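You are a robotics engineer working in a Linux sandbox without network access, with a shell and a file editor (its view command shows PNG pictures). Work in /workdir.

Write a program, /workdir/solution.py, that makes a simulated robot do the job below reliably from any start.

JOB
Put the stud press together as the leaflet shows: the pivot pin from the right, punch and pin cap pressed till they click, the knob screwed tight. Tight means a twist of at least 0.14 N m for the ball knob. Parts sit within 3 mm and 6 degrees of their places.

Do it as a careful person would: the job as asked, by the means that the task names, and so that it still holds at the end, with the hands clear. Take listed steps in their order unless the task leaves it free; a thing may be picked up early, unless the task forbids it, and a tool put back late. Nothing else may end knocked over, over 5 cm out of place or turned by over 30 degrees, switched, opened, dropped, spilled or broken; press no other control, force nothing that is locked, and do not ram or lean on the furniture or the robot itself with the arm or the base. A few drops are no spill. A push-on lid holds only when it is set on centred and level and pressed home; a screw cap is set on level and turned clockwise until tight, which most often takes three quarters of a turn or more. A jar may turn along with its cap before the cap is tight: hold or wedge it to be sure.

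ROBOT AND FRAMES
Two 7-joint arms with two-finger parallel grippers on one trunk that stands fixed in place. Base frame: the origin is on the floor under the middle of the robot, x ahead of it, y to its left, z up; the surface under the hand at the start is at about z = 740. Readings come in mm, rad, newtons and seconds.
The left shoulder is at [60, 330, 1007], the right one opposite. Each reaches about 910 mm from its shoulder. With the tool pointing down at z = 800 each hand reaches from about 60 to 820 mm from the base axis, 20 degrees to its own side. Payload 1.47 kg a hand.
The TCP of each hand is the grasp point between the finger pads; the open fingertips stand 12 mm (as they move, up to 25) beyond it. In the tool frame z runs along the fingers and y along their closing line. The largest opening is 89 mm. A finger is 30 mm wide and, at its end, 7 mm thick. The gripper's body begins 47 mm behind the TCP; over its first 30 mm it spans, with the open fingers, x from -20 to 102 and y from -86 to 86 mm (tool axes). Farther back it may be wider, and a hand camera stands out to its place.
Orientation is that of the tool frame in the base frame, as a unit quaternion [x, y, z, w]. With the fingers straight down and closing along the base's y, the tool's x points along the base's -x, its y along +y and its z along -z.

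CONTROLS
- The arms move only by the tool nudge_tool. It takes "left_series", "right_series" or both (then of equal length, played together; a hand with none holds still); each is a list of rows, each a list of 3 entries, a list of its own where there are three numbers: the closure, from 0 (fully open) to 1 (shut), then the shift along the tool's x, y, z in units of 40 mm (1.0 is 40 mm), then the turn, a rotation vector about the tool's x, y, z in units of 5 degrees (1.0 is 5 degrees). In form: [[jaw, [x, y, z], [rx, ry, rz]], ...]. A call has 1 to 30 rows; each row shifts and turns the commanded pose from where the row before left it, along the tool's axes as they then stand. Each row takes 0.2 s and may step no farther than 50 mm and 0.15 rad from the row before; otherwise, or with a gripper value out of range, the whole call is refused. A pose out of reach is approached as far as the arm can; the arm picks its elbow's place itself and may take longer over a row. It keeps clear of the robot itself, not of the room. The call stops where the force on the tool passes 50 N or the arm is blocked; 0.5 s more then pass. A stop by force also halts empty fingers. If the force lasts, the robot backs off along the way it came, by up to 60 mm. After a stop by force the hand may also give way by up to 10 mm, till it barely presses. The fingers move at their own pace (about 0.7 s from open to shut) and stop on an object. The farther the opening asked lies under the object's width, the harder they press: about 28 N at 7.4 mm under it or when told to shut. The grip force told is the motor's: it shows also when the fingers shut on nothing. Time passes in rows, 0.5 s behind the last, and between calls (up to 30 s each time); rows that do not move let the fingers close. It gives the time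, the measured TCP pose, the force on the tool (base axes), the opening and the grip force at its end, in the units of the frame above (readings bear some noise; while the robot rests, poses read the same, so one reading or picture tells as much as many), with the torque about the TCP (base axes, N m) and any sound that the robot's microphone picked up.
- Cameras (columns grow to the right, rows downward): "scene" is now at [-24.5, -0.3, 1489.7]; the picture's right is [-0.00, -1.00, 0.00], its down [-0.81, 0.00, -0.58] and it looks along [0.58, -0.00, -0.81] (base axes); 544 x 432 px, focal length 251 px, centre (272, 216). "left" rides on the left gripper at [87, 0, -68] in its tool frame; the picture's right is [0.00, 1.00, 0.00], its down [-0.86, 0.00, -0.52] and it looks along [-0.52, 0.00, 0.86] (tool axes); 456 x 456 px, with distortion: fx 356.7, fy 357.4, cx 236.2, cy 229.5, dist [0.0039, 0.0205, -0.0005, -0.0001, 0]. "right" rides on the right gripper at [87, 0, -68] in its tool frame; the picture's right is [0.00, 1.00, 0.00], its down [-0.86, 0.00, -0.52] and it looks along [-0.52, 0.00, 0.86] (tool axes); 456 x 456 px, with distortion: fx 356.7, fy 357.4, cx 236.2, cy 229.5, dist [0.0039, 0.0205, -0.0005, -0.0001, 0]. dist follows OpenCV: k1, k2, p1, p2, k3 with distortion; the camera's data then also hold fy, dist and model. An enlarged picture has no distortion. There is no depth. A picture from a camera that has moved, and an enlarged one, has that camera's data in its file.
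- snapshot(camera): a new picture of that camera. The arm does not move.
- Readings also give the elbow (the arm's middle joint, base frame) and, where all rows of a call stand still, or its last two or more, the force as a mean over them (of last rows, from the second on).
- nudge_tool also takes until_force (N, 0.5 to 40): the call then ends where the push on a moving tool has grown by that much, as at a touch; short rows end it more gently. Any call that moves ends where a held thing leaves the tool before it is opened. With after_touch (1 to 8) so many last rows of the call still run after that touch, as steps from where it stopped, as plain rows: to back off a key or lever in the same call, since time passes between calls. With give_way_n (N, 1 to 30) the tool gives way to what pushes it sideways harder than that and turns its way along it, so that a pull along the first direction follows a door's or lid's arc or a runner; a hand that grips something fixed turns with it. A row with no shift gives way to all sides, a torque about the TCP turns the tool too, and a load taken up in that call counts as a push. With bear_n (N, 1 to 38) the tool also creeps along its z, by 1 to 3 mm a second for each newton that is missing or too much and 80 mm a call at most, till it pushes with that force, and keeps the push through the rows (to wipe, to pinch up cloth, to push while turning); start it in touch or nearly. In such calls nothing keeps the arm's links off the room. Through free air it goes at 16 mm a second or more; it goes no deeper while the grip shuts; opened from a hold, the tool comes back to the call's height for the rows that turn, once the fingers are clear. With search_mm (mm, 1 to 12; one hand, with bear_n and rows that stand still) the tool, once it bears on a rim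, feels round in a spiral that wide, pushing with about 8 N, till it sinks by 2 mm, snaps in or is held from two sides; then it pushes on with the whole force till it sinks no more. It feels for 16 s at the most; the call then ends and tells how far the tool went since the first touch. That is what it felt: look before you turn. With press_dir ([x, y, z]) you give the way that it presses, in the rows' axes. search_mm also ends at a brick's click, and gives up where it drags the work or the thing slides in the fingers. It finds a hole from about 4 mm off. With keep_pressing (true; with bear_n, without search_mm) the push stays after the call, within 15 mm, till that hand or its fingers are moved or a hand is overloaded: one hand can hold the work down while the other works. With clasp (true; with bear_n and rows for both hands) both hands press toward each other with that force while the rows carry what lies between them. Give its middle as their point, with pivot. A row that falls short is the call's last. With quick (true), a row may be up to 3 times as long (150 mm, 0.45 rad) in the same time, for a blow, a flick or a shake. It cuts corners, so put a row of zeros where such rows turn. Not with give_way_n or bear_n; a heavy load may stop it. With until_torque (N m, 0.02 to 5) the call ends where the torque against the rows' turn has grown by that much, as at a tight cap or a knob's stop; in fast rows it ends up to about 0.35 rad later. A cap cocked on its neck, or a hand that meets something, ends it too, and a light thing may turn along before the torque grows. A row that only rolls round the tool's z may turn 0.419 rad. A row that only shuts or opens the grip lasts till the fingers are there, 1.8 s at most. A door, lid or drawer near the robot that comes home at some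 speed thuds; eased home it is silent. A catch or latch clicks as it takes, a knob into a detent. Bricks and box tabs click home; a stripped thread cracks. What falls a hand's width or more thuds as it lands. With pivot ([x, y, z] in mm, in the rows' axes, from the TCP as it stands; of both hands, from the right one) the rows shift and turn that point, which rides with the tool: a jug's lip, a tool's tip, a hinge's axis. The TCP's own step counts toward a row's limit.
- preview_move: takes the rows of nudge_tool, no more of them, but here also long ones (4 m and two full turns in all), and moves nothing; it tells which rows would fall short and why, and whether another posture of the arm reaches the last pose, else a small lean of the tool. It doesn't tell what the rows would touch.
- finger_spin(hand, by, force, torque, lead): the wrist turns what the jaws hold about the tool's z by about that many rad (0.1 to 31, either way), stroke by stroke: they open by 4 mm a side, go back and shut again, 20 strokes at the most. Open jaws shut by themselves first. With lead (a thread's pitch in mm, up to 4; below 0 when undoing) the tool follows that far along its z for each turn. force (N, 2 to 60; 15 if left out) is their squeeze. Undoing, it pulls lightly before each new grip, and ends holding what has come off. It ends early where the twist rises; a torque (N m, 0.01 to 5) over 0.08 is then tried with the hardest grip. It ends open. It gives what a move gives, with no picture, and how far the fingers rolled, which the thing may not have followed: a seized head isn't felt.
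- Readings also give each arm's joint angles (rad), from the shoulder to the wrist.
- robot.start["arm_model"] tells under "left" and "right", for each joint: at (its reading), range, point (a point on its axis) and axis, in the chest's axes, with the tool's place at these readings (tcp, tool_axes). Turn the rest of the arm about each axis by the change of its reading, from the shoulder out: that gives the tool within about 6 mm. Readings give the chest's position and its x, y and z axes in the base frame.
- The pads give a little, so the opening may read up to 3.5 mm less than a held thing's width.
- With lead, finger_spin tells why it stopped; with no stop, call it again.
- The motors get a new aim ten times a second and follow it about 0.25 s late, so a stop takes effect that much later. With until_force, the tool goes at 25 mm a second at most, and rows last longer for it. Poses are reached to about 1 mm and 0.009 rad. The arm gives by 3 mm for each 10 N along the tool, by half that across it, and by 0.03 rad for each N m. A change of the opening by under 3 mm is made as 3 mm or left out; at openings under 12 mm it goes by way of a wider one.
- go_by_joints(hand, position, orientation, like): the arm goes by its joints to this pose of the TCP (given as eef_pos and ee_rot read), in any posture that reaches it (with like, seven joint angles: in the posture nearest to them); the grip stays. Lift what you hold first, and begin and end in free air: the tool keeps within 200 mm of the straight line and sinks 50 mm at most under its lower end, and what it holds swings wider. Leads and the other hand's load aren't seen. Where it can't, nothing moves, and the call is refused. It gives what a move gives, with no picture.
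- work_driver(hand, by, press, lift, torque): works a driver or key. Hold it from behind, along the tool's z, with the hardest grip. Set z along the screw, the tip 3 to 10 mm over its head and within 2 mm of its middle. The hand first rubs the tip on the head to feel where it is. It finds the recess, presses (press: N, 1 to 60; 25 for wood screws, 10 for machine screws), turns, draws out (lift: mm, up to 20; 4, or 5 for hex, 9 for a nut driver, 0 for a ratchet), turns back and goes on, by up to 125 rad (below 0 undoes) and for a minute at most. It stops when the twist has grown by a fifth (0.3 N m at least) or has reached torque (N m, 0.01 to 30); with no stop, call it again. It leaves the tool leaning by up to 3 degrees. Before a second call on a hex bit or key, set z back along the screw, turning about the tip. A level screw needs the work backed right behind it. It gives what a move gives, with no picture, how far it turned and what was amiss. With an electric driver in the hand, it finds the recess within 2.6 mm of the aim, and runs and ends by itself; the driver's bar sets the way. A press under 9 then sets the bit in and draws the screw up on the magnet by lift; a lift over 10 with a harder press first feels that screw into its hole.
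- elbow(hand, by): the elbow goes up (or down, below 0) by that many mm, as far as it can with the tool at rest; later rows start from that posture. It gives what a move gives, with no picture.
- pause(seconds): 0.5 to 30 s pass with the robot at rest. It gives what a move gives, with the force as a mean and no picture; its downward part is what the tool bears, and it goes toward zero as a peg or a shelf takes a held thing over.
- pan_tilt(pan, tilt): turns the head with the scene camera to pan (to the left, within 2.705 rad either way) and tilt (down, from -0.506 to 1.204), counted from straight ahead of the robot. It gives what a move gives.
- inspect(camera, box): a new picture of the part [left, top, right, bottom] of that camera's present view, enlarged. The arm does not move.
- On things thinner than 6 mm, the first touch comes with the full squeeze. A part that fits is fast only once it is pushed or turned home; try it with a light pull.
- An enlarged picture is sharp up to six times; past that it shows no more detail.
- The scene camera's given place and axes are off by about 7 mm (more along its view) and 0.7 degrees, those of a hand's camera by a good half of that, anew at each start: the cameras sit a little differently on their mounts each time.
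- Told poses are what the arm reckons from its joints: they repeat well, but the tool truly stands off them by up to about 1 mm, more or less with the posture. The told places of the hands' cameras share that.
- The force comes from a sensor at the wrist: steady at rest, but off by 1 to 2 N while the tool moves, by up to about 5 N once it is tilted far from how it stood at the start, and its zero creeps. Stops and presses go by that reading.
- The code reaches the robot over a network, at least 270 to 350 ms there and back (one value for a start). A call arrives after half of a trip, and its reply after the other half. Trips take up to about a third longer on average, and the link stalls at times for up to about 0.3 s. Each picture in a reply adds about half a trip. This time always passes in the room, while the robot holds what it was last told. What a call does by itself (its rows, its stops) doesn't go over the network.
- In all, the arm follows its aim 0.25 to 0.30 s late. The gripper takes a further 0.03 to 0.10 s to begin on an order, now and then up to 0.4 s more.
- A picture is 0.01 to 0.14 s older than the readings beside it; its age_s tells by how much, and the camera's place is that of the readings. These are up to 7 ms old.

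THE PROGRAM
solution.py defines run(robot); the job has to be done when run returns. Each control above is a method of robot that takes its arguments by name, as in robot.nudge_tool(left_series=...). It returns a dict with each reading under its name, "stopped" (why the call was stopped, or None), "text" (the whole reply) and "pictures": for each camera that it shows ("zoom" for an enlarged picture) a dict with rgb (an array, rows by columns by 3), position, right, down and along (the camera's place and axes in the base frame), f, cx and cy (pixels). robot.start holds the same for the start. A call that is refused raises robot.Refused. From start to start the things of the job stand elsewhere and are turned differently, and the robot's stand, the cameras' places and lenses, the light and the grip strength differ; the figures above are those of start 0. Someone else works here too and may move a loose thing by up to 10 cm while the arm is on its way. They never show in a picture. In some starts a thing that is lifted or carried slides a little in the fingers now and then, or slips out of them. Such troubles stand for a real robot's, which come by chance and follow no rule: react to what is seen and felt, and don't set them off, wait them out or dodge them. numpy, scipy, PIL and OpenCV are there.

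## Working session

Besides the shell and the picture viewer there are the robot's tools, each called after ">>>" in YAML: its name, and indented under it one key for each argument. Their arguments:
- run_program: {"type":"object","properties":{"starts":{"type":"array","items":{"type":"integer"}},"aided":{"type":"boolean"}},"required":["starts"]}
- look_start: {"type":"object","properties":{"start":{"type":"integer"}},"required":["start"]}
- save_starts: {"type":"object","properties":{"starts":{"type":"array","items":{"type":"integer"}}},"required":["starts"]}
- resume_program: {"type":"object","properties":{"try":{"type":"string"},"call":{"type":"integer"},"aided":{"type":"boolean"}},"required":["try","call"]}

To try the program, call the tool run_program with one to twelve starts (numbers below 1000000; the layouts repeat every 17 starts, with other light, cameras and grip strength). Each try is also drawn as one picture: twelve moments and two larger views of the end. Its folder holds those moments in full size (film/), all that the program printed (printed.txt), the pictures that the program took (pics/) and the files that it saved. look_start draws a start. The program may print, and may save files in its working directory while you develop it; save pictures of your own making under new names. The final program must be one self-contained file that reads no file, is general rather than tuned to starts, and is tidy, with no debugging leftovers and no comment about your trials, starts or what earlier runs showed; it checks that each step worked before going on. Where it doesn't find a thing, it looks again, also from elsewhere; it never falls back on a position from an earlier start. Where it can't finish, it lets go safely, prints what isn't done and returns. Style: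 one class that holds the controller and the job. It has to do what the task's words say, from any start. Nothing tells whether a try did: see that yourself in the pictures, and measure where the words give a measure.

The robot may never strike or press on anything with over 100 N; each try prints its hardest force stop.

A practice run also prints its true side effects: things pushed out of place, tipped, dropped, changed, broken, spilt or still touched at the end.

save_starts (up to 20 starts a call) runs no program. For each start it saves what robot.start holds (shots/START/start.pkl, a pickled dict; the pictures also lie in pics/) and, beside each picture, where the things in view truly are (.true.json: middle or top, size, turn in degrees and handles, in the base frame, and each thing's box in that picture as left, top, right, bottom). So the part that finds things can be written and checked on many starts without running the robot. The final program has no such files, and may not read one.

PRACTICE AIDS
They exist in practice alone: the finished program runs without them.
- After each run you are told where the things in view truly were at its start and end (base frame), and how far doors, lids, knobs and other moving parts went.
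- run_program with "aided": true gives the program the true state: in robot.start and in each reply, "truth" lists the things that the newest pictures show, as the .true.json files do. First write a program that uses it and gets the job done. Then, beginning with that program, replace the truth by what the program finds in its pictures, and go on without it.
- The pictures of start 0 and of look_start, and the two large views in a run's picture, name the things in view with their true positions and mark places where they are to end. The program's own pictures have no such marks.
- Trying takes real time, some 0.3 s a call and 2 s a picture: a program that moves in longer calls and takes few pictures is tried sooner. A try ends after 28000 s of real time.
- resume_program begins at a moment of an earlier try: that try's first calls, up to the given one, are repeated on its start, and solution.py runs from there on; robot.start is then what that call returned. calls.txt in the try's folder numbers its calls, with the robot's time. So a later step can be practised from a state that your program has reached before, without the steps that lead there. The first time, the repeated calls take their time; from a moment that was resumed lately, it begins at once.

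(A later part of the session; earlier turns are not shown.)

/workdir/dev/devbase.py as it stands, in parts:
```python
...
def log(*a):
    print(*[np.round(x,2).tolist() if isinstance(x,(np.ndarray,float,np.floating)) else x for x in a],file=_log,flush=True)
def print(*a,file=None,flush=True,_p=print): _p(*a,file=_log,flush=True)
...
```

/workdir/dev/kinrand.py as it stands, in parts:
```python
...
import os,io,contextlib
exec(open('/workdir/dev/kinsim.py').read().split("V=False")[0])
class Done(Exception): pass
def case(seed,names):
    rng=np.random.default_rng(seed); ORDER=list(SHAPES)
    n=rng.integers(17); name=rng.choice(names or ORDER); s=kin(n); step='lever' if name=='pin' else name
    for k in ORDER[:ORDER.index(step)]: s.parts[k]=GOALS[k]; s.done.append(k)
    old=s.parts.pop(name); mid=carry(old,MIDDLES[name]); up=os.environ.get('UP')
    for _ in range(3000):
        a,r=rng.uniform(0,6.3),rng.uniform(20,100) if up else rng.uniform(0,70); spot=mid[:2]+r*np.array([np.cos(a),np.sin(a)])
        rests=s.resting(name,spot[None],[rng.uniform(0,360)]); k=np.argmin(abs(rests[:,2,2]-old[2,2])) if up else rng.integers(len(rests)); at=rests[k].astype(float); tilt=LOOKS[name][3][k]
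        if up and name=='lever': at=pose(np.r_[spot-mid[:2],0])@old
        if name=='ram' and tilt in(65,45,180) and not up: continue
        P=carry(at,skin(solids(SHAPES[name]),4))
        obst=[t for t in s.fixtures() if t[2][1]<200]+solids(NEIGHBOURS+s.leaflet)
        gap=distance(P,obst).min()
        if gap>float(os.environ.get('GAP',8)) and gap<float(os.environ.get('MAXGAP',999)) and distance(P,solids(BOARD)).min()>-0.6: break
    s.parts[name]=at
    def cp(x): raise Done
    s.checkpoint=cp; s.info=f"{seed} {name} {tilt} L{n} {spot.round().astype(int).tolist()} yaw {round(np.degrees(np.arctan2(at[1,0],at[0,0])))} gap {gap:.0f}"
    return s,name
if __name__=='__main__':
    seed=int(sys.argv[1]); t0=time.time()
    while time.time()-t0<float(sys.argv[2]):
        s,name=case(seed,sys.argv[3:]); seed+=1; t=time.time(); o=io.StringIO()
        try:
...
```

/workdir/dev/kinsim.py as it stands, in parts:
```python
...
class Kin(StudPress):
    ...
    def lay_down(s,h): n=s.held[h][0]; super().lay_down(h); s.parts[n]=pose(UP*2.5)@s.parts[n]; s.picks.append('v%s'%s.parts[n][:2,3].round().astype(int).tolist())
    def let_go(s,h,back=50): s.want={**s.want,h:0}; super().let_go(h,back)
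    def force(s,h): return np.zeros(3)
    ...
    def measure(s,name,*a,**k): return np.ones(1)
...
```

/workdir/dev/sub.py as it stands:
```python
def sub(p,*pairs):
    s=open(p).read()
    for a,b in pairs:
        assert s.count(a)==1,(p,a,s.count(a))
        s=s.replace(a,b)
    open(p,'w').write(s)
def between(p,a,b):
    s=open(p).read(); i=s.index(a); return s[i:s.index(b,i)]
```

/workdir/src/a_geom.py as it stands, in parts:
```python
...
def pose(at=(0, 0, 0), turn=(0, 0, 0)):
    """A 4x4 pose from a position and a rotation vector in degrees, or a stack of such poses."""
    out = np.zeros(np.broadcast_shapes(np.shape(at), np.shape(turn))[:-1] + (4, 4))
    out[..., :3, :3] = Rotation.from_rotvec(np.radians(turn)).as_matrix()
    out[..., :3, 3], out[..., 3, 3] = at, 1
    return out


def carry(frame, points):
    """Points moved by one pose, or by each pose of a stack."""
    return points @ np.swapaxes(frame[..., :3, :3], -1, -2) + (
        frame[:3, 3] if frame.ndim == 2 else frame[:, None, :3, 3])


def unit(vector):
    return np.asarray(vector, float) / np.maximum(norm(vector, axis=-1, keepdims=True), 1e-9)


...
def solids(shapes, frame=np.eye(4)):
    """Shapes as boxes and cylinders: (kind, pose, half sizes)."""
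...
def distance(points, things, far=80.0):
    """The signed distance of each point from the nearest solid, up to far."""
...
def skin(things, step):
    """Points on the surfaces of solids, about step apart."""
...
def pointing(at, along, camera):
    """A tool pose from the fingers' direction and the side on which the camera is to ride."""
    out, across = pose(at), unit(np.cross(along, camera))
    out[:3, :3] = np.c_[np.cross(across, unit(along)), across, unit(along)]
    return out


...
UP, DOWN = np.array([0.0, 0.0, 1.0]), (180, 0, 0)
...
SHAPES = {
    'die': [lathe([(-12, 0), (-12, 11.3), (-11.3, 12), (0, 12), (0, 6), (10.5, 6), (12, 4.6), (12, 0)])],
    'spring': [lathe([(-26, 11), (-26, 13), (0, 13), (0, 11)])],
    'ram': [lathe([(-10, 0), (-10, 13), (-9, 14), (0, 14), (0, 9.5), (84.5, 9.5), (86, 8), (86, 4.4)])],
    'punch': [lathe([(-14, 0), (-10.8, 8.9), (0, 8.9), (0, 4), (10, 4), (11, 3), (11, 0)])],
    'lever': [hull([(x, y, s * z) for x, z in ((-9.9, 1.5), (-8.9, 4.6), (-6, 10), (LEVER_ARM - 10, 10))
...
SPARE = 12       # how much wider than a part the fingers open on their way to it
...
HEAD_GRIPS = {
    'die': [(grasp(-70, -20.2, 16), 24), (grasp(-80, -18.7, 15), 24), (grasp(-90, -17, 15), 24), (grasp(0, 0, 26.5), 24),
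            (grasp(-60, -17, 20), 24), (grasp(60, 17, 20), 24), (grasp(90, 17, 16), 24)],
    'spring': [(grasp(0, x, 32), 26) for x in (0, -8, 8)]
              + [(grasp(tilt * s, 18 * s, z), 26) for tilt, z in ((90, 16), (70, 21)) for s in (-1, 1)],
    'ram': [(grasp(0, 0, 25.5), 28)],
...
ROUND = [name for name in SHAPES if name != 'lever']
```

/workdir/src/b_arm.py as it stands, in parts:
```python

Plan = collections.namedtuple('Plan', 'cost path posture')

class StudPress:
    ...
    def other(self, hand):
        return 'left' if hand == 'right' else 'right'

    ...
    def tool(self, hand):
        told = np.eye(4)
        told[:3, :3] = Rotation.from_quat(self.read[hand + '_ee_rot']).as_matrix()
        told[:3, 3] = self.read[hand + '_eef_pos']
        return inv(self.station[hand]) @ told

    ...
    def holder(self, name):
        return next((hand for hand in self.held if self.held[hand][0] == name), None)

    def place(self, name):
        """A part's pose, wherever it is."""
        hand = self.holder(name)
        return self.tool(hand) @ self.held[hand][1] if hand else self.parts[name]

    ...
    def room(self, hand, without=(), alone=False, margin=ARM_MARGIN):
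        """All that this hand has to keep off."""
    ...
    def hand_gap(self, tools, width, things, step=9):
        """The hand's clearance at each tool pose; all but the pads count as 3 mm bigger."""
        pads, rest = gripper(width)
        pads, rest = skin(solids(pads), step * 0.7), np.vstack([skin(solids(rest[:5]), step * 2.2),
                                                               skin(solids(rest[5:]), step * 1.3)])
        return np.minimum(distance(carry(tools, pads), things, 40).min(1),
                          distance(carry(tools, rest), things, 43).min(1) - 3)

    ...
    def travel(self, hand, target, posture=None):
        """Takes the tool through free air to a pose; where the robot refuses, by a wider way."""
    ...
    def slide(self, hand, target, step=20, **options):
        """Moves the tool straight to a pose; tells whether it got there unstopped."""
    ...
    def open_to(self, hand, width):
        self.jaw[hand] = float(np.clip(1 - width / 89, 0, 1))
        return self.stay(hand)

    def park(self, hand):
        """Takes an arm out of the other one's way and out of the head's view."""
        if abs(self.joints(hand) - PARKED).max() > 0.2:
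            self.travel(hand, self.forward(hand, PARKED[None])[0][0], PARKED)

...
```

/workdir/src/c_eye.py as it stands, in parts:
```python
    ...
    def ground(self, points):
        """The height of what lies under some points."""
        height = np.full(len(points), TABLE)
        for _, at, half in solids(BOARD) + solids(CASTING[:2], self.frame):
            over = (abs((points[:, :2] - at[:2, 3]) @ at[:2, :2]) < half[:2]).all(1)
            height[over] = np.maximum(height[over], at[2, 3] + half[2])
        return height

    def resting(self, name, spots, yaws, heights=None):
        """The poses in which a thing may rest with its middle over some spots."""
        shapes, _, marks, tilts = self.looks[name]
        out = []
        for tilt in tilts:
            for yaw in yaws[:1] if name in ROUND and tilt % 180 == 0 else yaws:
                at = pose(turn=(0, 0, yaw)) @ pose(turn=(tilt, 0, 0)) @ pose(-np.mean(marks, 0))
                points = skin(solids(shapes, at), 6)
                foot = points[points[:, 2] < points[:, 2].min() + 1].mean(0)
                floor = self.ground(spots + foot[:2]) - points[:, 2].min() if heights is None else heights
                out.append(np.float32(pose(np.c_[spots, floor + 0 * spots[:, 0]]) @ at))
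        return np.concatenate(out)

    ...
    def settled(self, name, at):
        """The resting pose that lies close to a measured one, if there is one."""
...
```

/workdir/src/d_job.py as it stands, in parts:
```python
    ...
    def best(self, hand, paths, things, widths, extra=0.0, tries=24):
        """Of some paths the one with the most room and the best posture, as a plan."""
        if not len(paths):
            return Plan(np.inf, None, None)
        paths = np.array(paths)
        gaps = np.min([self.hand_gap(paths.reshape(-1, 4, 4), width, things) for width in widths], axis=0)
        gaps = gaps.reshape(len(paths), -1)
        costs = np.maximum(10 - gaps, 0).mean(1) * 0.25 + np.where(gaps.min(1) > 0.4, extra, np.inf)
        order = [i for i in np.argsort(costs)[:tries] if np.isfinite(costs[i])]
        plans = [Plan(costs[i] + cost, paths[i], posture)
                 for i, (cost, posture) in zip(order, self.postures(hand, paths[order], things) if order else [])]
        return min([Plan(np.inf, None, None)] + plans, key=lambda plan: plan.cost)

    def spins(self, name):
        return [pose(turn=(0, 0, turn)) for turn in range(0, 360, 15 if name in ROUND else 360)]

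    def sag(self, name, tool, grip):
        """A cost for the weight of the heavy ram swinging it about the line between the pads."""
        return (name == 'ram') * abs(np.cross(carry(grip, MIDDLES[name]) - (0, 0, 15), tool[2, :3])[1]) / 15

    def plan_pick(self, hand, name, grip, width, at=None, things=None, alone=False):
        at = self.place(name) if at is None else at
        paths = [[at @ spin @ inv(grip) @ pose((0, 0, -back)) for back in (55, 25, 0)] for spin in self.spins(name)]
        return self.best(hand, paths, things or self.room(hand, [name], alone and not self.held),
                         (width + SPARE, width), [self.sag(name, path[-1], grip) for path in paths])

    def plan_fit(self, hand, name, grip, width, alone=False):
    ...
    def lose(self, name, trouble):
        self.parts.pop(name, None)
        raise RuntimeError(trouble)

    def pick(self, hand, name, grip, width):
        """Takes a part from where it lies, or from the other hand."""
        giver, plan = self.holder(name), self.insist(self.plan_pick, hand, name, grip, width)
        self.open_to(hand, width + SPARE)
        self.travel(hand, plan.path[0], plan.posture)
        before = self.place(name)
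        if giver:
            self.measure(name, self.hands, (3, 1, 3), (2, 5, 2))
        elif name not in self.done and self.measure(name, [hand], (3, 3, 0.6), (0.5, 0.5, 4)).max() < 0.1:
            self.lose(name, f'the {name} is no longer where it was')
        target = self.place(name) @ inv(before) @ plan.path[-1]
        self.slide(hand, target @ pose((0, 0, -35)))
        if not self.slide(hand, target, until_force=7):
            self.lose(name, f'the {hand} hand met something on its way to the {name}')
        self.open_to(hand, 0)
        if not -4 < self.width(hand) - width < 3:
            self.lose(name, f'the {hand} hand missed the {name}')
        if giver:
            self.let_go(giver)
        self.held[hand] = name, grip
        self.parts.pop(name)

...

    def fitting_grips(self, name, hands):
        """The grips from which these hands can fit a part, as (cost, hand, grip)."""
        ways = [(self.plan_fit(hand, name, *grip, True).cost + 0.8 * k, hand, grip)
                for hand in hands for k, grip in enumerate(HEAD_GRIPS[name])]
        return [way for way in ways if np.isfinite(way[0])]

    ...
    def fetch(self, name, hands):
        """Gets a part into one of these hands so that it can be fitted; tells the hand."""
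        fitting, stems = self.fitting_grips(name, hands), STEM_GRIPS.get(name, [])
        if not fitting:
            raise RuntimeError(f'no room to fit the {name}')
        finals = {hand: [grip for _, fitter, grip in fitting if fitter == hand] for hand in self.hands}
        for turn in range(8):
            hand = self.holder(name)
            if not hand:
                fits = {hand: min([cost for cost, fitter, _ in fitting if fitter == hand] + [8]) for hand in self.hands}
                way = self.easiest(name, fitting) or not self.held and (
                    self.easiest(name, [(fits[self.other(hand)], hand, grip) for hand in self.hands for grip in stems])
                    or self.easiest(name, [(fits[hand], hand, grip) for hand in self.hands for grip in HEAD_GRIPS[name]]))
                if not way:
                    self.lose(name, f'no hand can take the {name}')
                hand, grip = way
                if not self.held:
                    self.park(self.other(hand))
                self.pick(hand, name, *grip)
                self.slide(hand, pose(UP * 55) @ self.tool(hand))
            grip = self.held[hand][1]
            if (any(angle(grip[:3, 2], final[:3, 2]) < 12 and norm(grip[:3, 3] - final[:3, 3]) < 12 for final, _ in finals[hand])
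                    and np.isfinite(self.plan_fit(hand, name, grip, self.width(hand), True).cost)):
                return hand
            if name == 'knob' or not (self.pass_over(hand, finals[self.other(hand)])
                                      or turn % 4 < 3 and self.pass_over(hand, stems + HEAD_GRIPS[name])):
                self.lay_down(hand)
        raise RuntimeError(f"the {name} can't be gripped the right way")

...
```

```bash
cd /workdir && cat > /tmp/ed.py <<'EOF'
exec(open('/workdir/dev/sub.py').read())
sub('src/b_arm.py',("Plan = collections.namedtuple('Plan', 'cost path posture')","Plan = collections.namedtuple('Plan', 'cost path posture opening', defaults=(np.inf, None, None, None))"))
sub('src/d_job.py',
("            return Plan(np.inf, None, None)\n","            return Plan()\n"),
("plans = [Plan(costs[i] + cost, paths[i], posture)","plans = [Plan(costs[i] + cost, paths[i], posture, max(widths))"),
("min([Plan(np.inf, None, None)] + plans,","min([Plan()] + plans,"),
("""        return self.best(hand, paths, things or self.room(hand, [name], alone and not self.held),
                         (width + SPARE, width), [self.sag(name, path[-1], grip) for path in paths])
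""","""        things = things or self.room(hand, [name], alone and not self.held)
        costs = np.array([self.sag(name, path[-1], grip) for path in paths])
        plan = self.best(hand, paths, things, (width + SPARE, width), costs)
        if plan.path is None and not self.holder(name):  # in a tight spot the fingers open less
            plan = self.best(hand, paths, things, (width + SPARE / 2.5, width), costs + 6)
        return plan
"""),
("""        self.open_to(hand, width + SPARE)
        self.travel(hand, plan.path[0], plan.posture)
        before = self.place(name)
        if giver:
            self.measure(name, self.hands, (3, 1, 3), (2, 5, 2))
        elif name not in self.done and self.measure(name, [hand], (3, 3, 0.6), (0.5, 0.5, 4)).max() < 0.1:
            self.lose(name, f'the {name} is no longer where it was')
        target = self.place(name) @ inv(before) @ plan.path[-1]
""","""        target = self.go_to(hand, name, plan) @ plan.path[-1]
"""),
("""    def pick(self, hand, name, grip, width):
""","""    def go_to(self, hand, name, plan):
        \"\"\"Takes a hand to the start of a plan and looks at the part again; tells how far off it is.\"\"\"
        self.open_to(hand, plan.opening)
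        self.travel(hand, plan.path[0], plan.posture)
        before = self.place(name)
        if self.holder(name):
            self.measure(name, self.hands, (3, 1, 3), (2, 5, 2))
        elif name not in self.done and self.measure(name, [hand], (3, 3, 0.6), (0.5, 0.5, 4)).max() < 0.1:
            self.lose(name, f'the {name} is no longer where it was')
        return self.place(name) @ inv(before)

    def pick(self, hand, name, grip, width):
"""),
("""    def fitting_grips(self, name, hands):
""","""    def shove(self, name):
        \"\"\"Pushes a part that no hand can take toward more room, with the edge of the shut fingers.\"\"\"
        points = carry(self.parts[name], skin(solids(SHAPES[name]), 5))
        middle, floor = (points.min(0) + points.max(0)) / 2, points[:, 2].min()
        walls = [(kind, at, half) for kind, at, half in self.room('left', [name], True)
                 if at[2, 3] + abs(at[2, :3]) @ half > floor + 4]
        paths, costs = [], []
        for turn, length in itertools.product(np.radians(range(0, 360, 15)), (25, 50, 75, 100)):
            way = np.array([np.cos(turn), np.sin(turn), 0])
            shifts = np.linspace(0, length, 8)[:, None] * way
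            gaps = distance(points + shifts[:, None], walls).min(1)
            if gaps.min() > np.clip(gaps[0], -1, 3) - 1 and not np.ptp(self.ground((middle + shifts)[:, :2])):
                lane = points[abs((points - middle) @ np.cross(way, UP)) < 9]
                start = middle + way * (((lane - middle) @ way).min() - 20) + UP * (floor + 28 - middle[2])
                paths += [[pointing(start + by, -UP, way * side) for by in (UP * 55, 0, way * (length + 4))] for side in (-1, 1)]
                costs += [length / 100 - distance(middle[None] + shifts[-1], walls, 45)[0] / 5] * 2
        plans = {hand: self.best(hand, paths, self.room(hand, [name], True), [0], costs) for hand in self.hands}
        hand, plan = min(plans.items(), key=lambda pair: pair[1].cost)
        if plan.path is not None:
            self.park(self.other(hand))
            change = self.go_to(hand, name, plan)
            if self.slide(hand, change @ plan.path[1], until_force=5):
                self.slide(hand, change @ plan.path[2], 4, until_force=6)

    def fitting_grips(self, name, hands):
"""),
("""                if not way:
                    self.lose(name""","""                if not way:
                    if not self.held:
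                        self.shove(name)
                    self.lose(name"""))
sub('dev/kinsim.py',("    def let_go(s,h,back=50)","""    def shove(s,name):
        s.log=[]; old=s.slide
        def sl(h,T,*a,**k): s.log.append((s.tool(h),T)); return old(h,T,*a,**k)
        s.slide=sl; super().shove(name); del s.slide
        if s.log: d=(s.log[-1][1]-s.log[-1][0])[:3,3]; d=d-4*unit(d); s.parts[name]=pose(d*(1,1,0))@s.parts[name]; s.picks.append('>%s'%d[:2].round().astype(int).tolist())
    def let_go(s,h,back=50)"""))
s=open('dev/kinrand.py').read()
s=s.replace("    seed=int(sys.argv[1]); t0=time.time()\n","    todo=[int(x) for x in sys.argv[1].split(',')]; seed=todo[0]; t0=time.time()\n").replace("        s,name=case(seed","        if ',' in sys.argv[1]:\n            if not todo: break\n            seed=todo.pop(0)\n        s,name=case(seed")
open('dev/kinrand.py','w').write(s)
EOF
python3 /tmp/ed.py; export OMP_NUM_THREADS=1; a=$(grep FAIL /tmp/k0.txt | awk '{print $2}' | paste -sd,); b=$(grep FAIL /tmp/k1.txt | awk '{print $2}' | paste -sd,); echo "$a $b" > /tmp/seeds.txt; (UP=1 GAP=1 MAXGAP=25 timeout 570 python3 dev/kinrand.py $a 500 lever spring ram > /tmp/k2.txt 2>&1 &) ; UP=1 GAP=1 MAXGAP=25 timeout 570 python3 dev/kinrand.py $b 500 cap knob > /tmp/k3.txt 2>&1; sleep 100; cut -c1-150 /tmp/k2.txt /tmp/k3.txt
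```

```text
ok 1005 lever 180 L7 [7, -148] yaw 180 gap 25 >[72, 19]l2r0 8 ['lever: no hand can take the lever.']
ok 1008 lever 180 L6 [23, -149] yaw 180 gap 21 >[-100, 0]l0r0 8 ['lever: no hand can take the lever.']
ok 1012 lever 180 L12 [24, -150] yaw 2 gap 20 >[-100, 0]l0r0 8 ['lever: no hand can take the lever.']
ok 1022 lever 180 L14 [67, -147] yaw 180 gap 20 l4r0 5 
FAIL 1024 lever 180 L9 [38, -160] yaw 180 gap 8 >[-24, -6] 12 ['lever: no hand can take the lever.']
FAIL 1026 lever 180 L10 [13, -170] yaw 180 gap 3  11 ['lever: no hand can take the lever.']
ok 1030 lever 180 L6 [-65, -69] yaw 180 gap 7 >[97, -26]l0r0 8 ['lever: no hand can take the lever.']
ok 1039 ram 93 L8 [-131, -25] yaw 24 gap 2 >[0, -25]>[18, -18]l5r0 9 ['ram: no hand can take the ram.']
ok 1046 lever 180 L0 [22, -156] yaw 180 gap 16 >[-100, 0]l0r0 8 ['lever: no hand can take the lever.']
ok 1048 ram 93 L12 [-122, 73] yaw -36 gap 15 >[35, 35]l3r0 7 ['ram: no hand can take the ram.']
FAIL 1050 spring 180 L5 [78, 264] yaw -62 gap 5  14 ['spring: no hand can take the spring.']
FAIL 1054 lever 180 L4 [29, -170] yaw 180 gap 2  11 ['lever: no hand can take the lever.']
ok 1071 lever 180 L12 [-22, -151] yaw 2 gap 19 >[48, 13]l0r0 8 ['lever: no hand can take the lever.']
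ok 1073 lever 180 L7 [69, -145] yaw 180 gap 23 l2r0 5 
ok 1074 ram 93 L8 [-108, 106] yaw -125 gap 11 r3l0 5 
ok 1086 ram 93 L12 [-128, 45] yaw 151 gap 6 >[0, 50]l2r0 6 ['ram: no hand can take the ram.']
FAIL 1091 lever 180 L10 [16, -69] yaw 180 gap 2  11 ['lever: no hand can take the lever.']
ok 1092 lever 180 L16 [-31, -82] yaw 180 gap 17 l0r0 5 
FAIL 1095 spring 90 L0 [161, 59] yaw -11 gap 21  15 ['spring: no hand can take the spring.']
FAIL 2010 cap 180 L13 [-36, 256] yaw 171 gap 17  20 ['cap: no hand can take the cap.']
FAIL 2013 cap 180 L8 [11, 272] yaw -22 gap 1  20 ['cap: no hand can take the cap.']
FAIL 2020 cap 180 L0 [-53, 255] yaw -173 gap 18  19 ['cap: no hand can take the cap.']
FAIL 2022 cap 180 L12 [-27, 256] yaw -4 gap 17  21 ['cap: no hand can take the cap.']
FAIL 2023 cap 180 L8 [19, 265] yaw 159 gap 9  21 ['cap: no hand can take the cap.']
FAIL 2074 cap 180 L4 [-30, 263] yaw 97 gap 10  21 ['cap: no hand can take the cap.']
FAIL 2076 cap 180 L12 [-59, 263] yaw 53 gap 10  19 ['cap: no hand can take the cap.']
FAIL 2086 cap 180 L6 [-33, 257] yaw -155 gap 16  20 ['cap: no hand can take the cap.']
ok 2087 cap 180 L11 [47, 261] yaw 47 gap 12 l0 4 
FAIL 2091 cap 180 L0 [-48, 255] yaw -132 gap 19  19 ['cap: no hand can take the cap.']
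FAIL 2096 cap 180 L16 [41, 265] yaw 60 gap 8  19 ['cap: no hand can take the cap.']
FAIL 2097 cap 180 L2 [-63, 260] yaw 69 gap 13  19 ['cap: no hand can take the cap.']
```

```bash
cd /workdir && cat > /tmp/pf.py <<'EOF'
import os
os.environ.update(UP='1',GAP='1',MAXGAP='25')
exec(open('/workdir/dev/kinrand.py').read().split("if __name__")[0])
for seed,names in((2020,['cap','knob']),(2010,['cap','knob']),(1095,['lever','spring','ram']),(1050,['lever','spring','ram'])):
    s,name=case(seed,names); at=s.parts[name]; print(s.info,at[:3,3],at[:3,2])
    things=s.room('left',[name],True)
    for grip,w in HEAD_GRIPS[name][:10]:
        T=np.array([at@sp@inv(grip) for sp in s.spins(name)])
        g=np.minimum(s.hand_gap(T,w+5,things),s.hand_gap(T,w,things)); i=g.argmax()
        worst=min(range(len(things)),key=lambda k:s.hand_gap(T[i:i+1],w+5,things[k:k+1])[0])
        print('  ',grip[:3,3],g.max().round(1),things[worst][1][:3,3],things[worst][2])
EOF
OMP_NUM_THREADS=1 timeout 250 python3 /tmp/pf.py
```

```text
2020 cap 180 L0 [-53, 255] yaw -173 gap 18 [-52.79 255.1   -9.  ] [-0.  0. -1.]
   [ 0.   0.  31.5] -2.2 [ 4.85  0.   -4.5 ] [139.85 244.4    4.5 ]
   [ 0.  0. 27.] -2.6 [ 4.85  0.   -4.5 ] [139.85 244.4    4.5 ]
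   [-9.   0.  31.5] -2.0 [ 17.5 380.   13.5] [107.5  98.   22.5]
   [-9.  0. 27.] -2.5 [ 17.5 380.   13.5] [107.5  98.   22.5]
   [ 9.   0.  31.5] -2.0 [ 17.5 380.   13.5] [107.5  98.   22.5]
   [ 9.  0. 27.] -2.5 [ 17.5 380.   13.5] [107.5  98.   22.5]
   [-12.    0.   31.5] -2.2 [ 17.5 380.   13.5] [107.5  98.   22.5]
   [-12.   0.  27.] -2.7 [ 4.85  0.   -4.5 ] [139.85 244.4    4.5 ]
   [12.   0.  31.5] -2.2 [ 17.5 380.   13.5] [107.5  98.   22.5]
   [12.  0. 27.] -2.7 [ 4.85  0.   -4.5 ] [139.85 244.4    4.5 ]
2010 cap 180 L13 [-36, 256] yaw 171 gap 17 [-35.76 255.56  -9.  ] [ 0.  0. -1.]
   [ 0.   0.  31.5] -2.2 [ 4.85  0.   -4.5 ] [139.85 244.4    4.5 ]
   [ 0.  0. 27.] -2.4 [ 4.85  0.   -4.5 ] [139.85 244.4    4.5 ]
   [-9.   0.  31.5] -2.0 [ 17.5 380.   13.5] [107.5  98.   22.5]
   [-9.  0. 27.] -2.5 [ 17.5 380.   13.5] [107.5  98.   22.5]
   [ 9.   0.  31.5] -2.0 [ 17.5 380.   13.5] [107.5  98.   22.5]
   [ 9.  0. 27.] -2.5 [ 17.5 380.   13.5] [107.5  98.   22.5]
   [-12.    0.   31.5] -2.2 [ 17.5 380.   13.5] [107.5  98.   22.5]
   [-12.   0.  27.] -2.7 [ 4.85  0.   -4.5 ] [139.85 244.4    4.5 ]
   [12.   0.  31.5] -2.2 [ 17.5 380.   13.5] [107.5  98.   22.5]
   [12.  0. 27.] -2.7 [ 4.85  0.   -4.5 ] [139.85 244.4    4.5 ]
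1095 spring 90 L0 [161, 59] yaw -11 gap 21 [158.37  45.95   2.5 ] [-0.18 -0.98  0.  ]
   [ 0.  0. 32.] -44.5 [220.    0.  -54.5] [ 480.  1500.    45.5]
   [-8.  0. 32.] -37.5 [220.    0.  -54.5] [ 480.  1500.    45.5]
   [ 8.  0. 32.] -43.5 [220.    0.  -54.5] [ 480.  1500.    45.5]
   [-18.   0.  16.] -2.2 [220.    0.  -54.5] [ 480.  1500.    45.5]
   [18.  0. 16.] -2.2 [220.    0.  -54.5] [ 480.  1500.    45.5]
   [-18.   0.  21.] -6.2 [ 4.85  0.   -4.5 ] [139.85 244.4    4.5 ]
   [18.  0. 21.] -6.2 [ 4.85  0.   -4.5 ] [139.85 244.4    4.5 ]
1050 spring 180 L5 [78, 264] yaw -62 gap 5 [ 78.09 263.84  -9.1 ] [-0. -0. -1.]
   [ 0.  0. 32.] 0.1 [ 17.5 380.   13.5] [107.5  98.   22.5]
   [-8.  0. 32.] -1.7 [ 4.85  0.   -4.5 ] [139.85 244.4    4.5 ]
   [ 8.  0. 32.] -1.7 [ 4.85  0.   -4.5 ] [139.85 244.4    4.5 ]
   [-18.   0.  16.] -39.1 [220.    0.  -54.5] [ 480.  1500.    45.5]
   [18.  0. 16.] -41.9 [220.    0.  -54.5] [ 480.  1500.    45.5]
   [-18.   0.  21.] -4.9 [ 4.85  0.   -4.5 ] [139.85 244.4    4.5 ]
   [18.  0. 21.] -47.2 [220.    0.  -54.5] [ 480.  1500.    45.5]
```

```bash
cd /workdir && cat > /tmp/ed.py <<'EOF'
exec(open('/workdir/dev/sub.py').read())
sub('src/c_eye.py',("for yaw in yaws[:1] if name in ROUND","for yaw in [0] if name in ROUND"))
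sub('src/d_job.py',
(between('src/d_job.py',"            way = np.array([np.cos(turn), np.sin(turn), 0])\n            shifts","        plans = {hand: self.best"),
"""            way, across = pose(turn=UP * turn)[:3, :2].T
            shifts = np.linspace(0, length, 8)[:, None] * way
            gaps = distance(points + shifts[:, None], walls).min(1)
            if gaps.min() < np.clip(gaps[0], -1, 3) - 1 or np.ptp(self.ground((middle + shifts)[:, :2])):
                continue
            rear = ((points[abs((points - middle) @ across) < 9] - middle) @ way).min()
            gain = distance(middle[None] + shifts[-1], walls, 45)[0] / 5 - length / 100
            for side, (camera, aside) in itertools.product((-1, 1), ((way, 0), (across, -11), (across, 11))):
                start = middle + way * (rear - 20) + across * aside + UP * (floor + 28 - middle[2])
                paths.append([pointing(start + by, -UP, camera * side) for by in (UP * 55, 0, way * (length + 5))])
                costs.append(abs(aside) / 10 - gain)
"""),
("itertools.product(np.radians(range(0, 360, 15)), (25, 50, 75, 100))","itertools.product(range(0, 360, 15), (25, 50, 75, 100))"),
("toward more room, with the edge of the shut fingers.","toward more room, with the shut fingers."))
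sub('dev/kinrand.py',("    s.parts[name]=at\n","    s.parts[name]=s.settled(name,at)\n"))
sub('dev/kinsim.py',("d=d-4*unit(d)","d=d-5*unit(d)"))
EOF
python3 /tmp/ed.py; export OMP_NUM_THREADS=1; a=$(grep FAIL /tmp/k2.txt | awk '{print $2}' | paste -sd,); b=$(grep FAIL /tmp/k3.txt | awk '{print $2}' | paste -sd,); (UP=1 GAP=1 MAXGAP=25 timeout 570 python3 dev/kinrand.py $a,1005,1008,1030 500 lever spring ram > /tmp/k4.txt 2>&1 &) ; UP=1 GAP=1 MAXGAP=25 timeout 570 python3 dev/kinrand.py $b 500 cap knob > /tmp/k5.txt 2>&1; sleep 45; cut -c1-150 /tmp/k4.txt /tmp/k5.txt
```

```text
ok 1024 lever 180 L9 [38, -160] yaw 180 gap 8 >[100, 0]l0r0 8 ['lever: no hand can take the lever.']
ok 1026 lever 180 L10 [13, -170] yaw 180 gap 3 >[-100, 0]l0r0 7 ['lever: no hand can take the lever.']
ok 1050 spring 180 L5 [78, 264] yaw 0 gap 5 l0 3 
ok 1054 lever 180 L4 [29, -170] yaw 180 gap 2 >[-100, 0]l0r0 7 ['lever: no hand can take the lever.']
ok 1091 lever 180 L10 [16, -69] yaw 180 gap 2 >[25, 0]>[100, 0]l0r0 10 ['lever: no hand can take the lever.']
ok 1095 spring 90 L0 [161, 59] yaw -11 gap 21 >[26, 97]l3 6 ['spring: no hand can take the spring.']
ok 1005 lever 180 L7 [7, -148] yaw 180 gap 25 >[72, 19]l2r0 8 ['lever: no hand can take the lever.']
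ok 1008 lever 180 L6 [23, -149] yaw 180 gap 21 >[-100, 0]l0r0 8 ['lever: no hand can take the lever.']
ok 1030 lever 180 L6 [-65, -69] yaw 180 gap 7 >[97, -26]l0r0 8 ['lever: no hand can take the lever.']
ok 2010 cap 180 L13 [-36, 256] yaw 0 gap 18 l2 4 
ok 2013 cap 180 L8 [11, 272] yaw 0 gap 2 l2 4 
ok 2020 cap 180 L0 [-53, 255] yaw 0 gap 18 l2 4 
FAIL 2022 cap 180 L12 [-27, 256] yaw 0 gap 17  19 ['cap: no hand can take the cap.']
ok 2023 cap 180 L8 [19, 265] yaw 0 gap 9 l0 4 
ok 2074 cap 180 L4 [-30, 263] yaw 0 gap 10 l0 4 
ok 2076 cap 180 L12 [-59, 263] yaw 0 gap 10 l0 4 
FAIL 2086 cap 180 L6 [-33, 257] yaw 0 gap 16  19 ['cap: no hand can take the cap.']
ok 2091 cap 180 L0 [-48, 255] yaw 0 gap 19 l2 4 
FAIL 2096 cap 180 L16 [41, 265] yaw 0 gap 8  19 ['cap: no hand can take the cap.']
FAIL 2097 cap 180 L2 [-63, 260] yaw 0 gap 13  18 ['cap: no hand can take the cap.']
```

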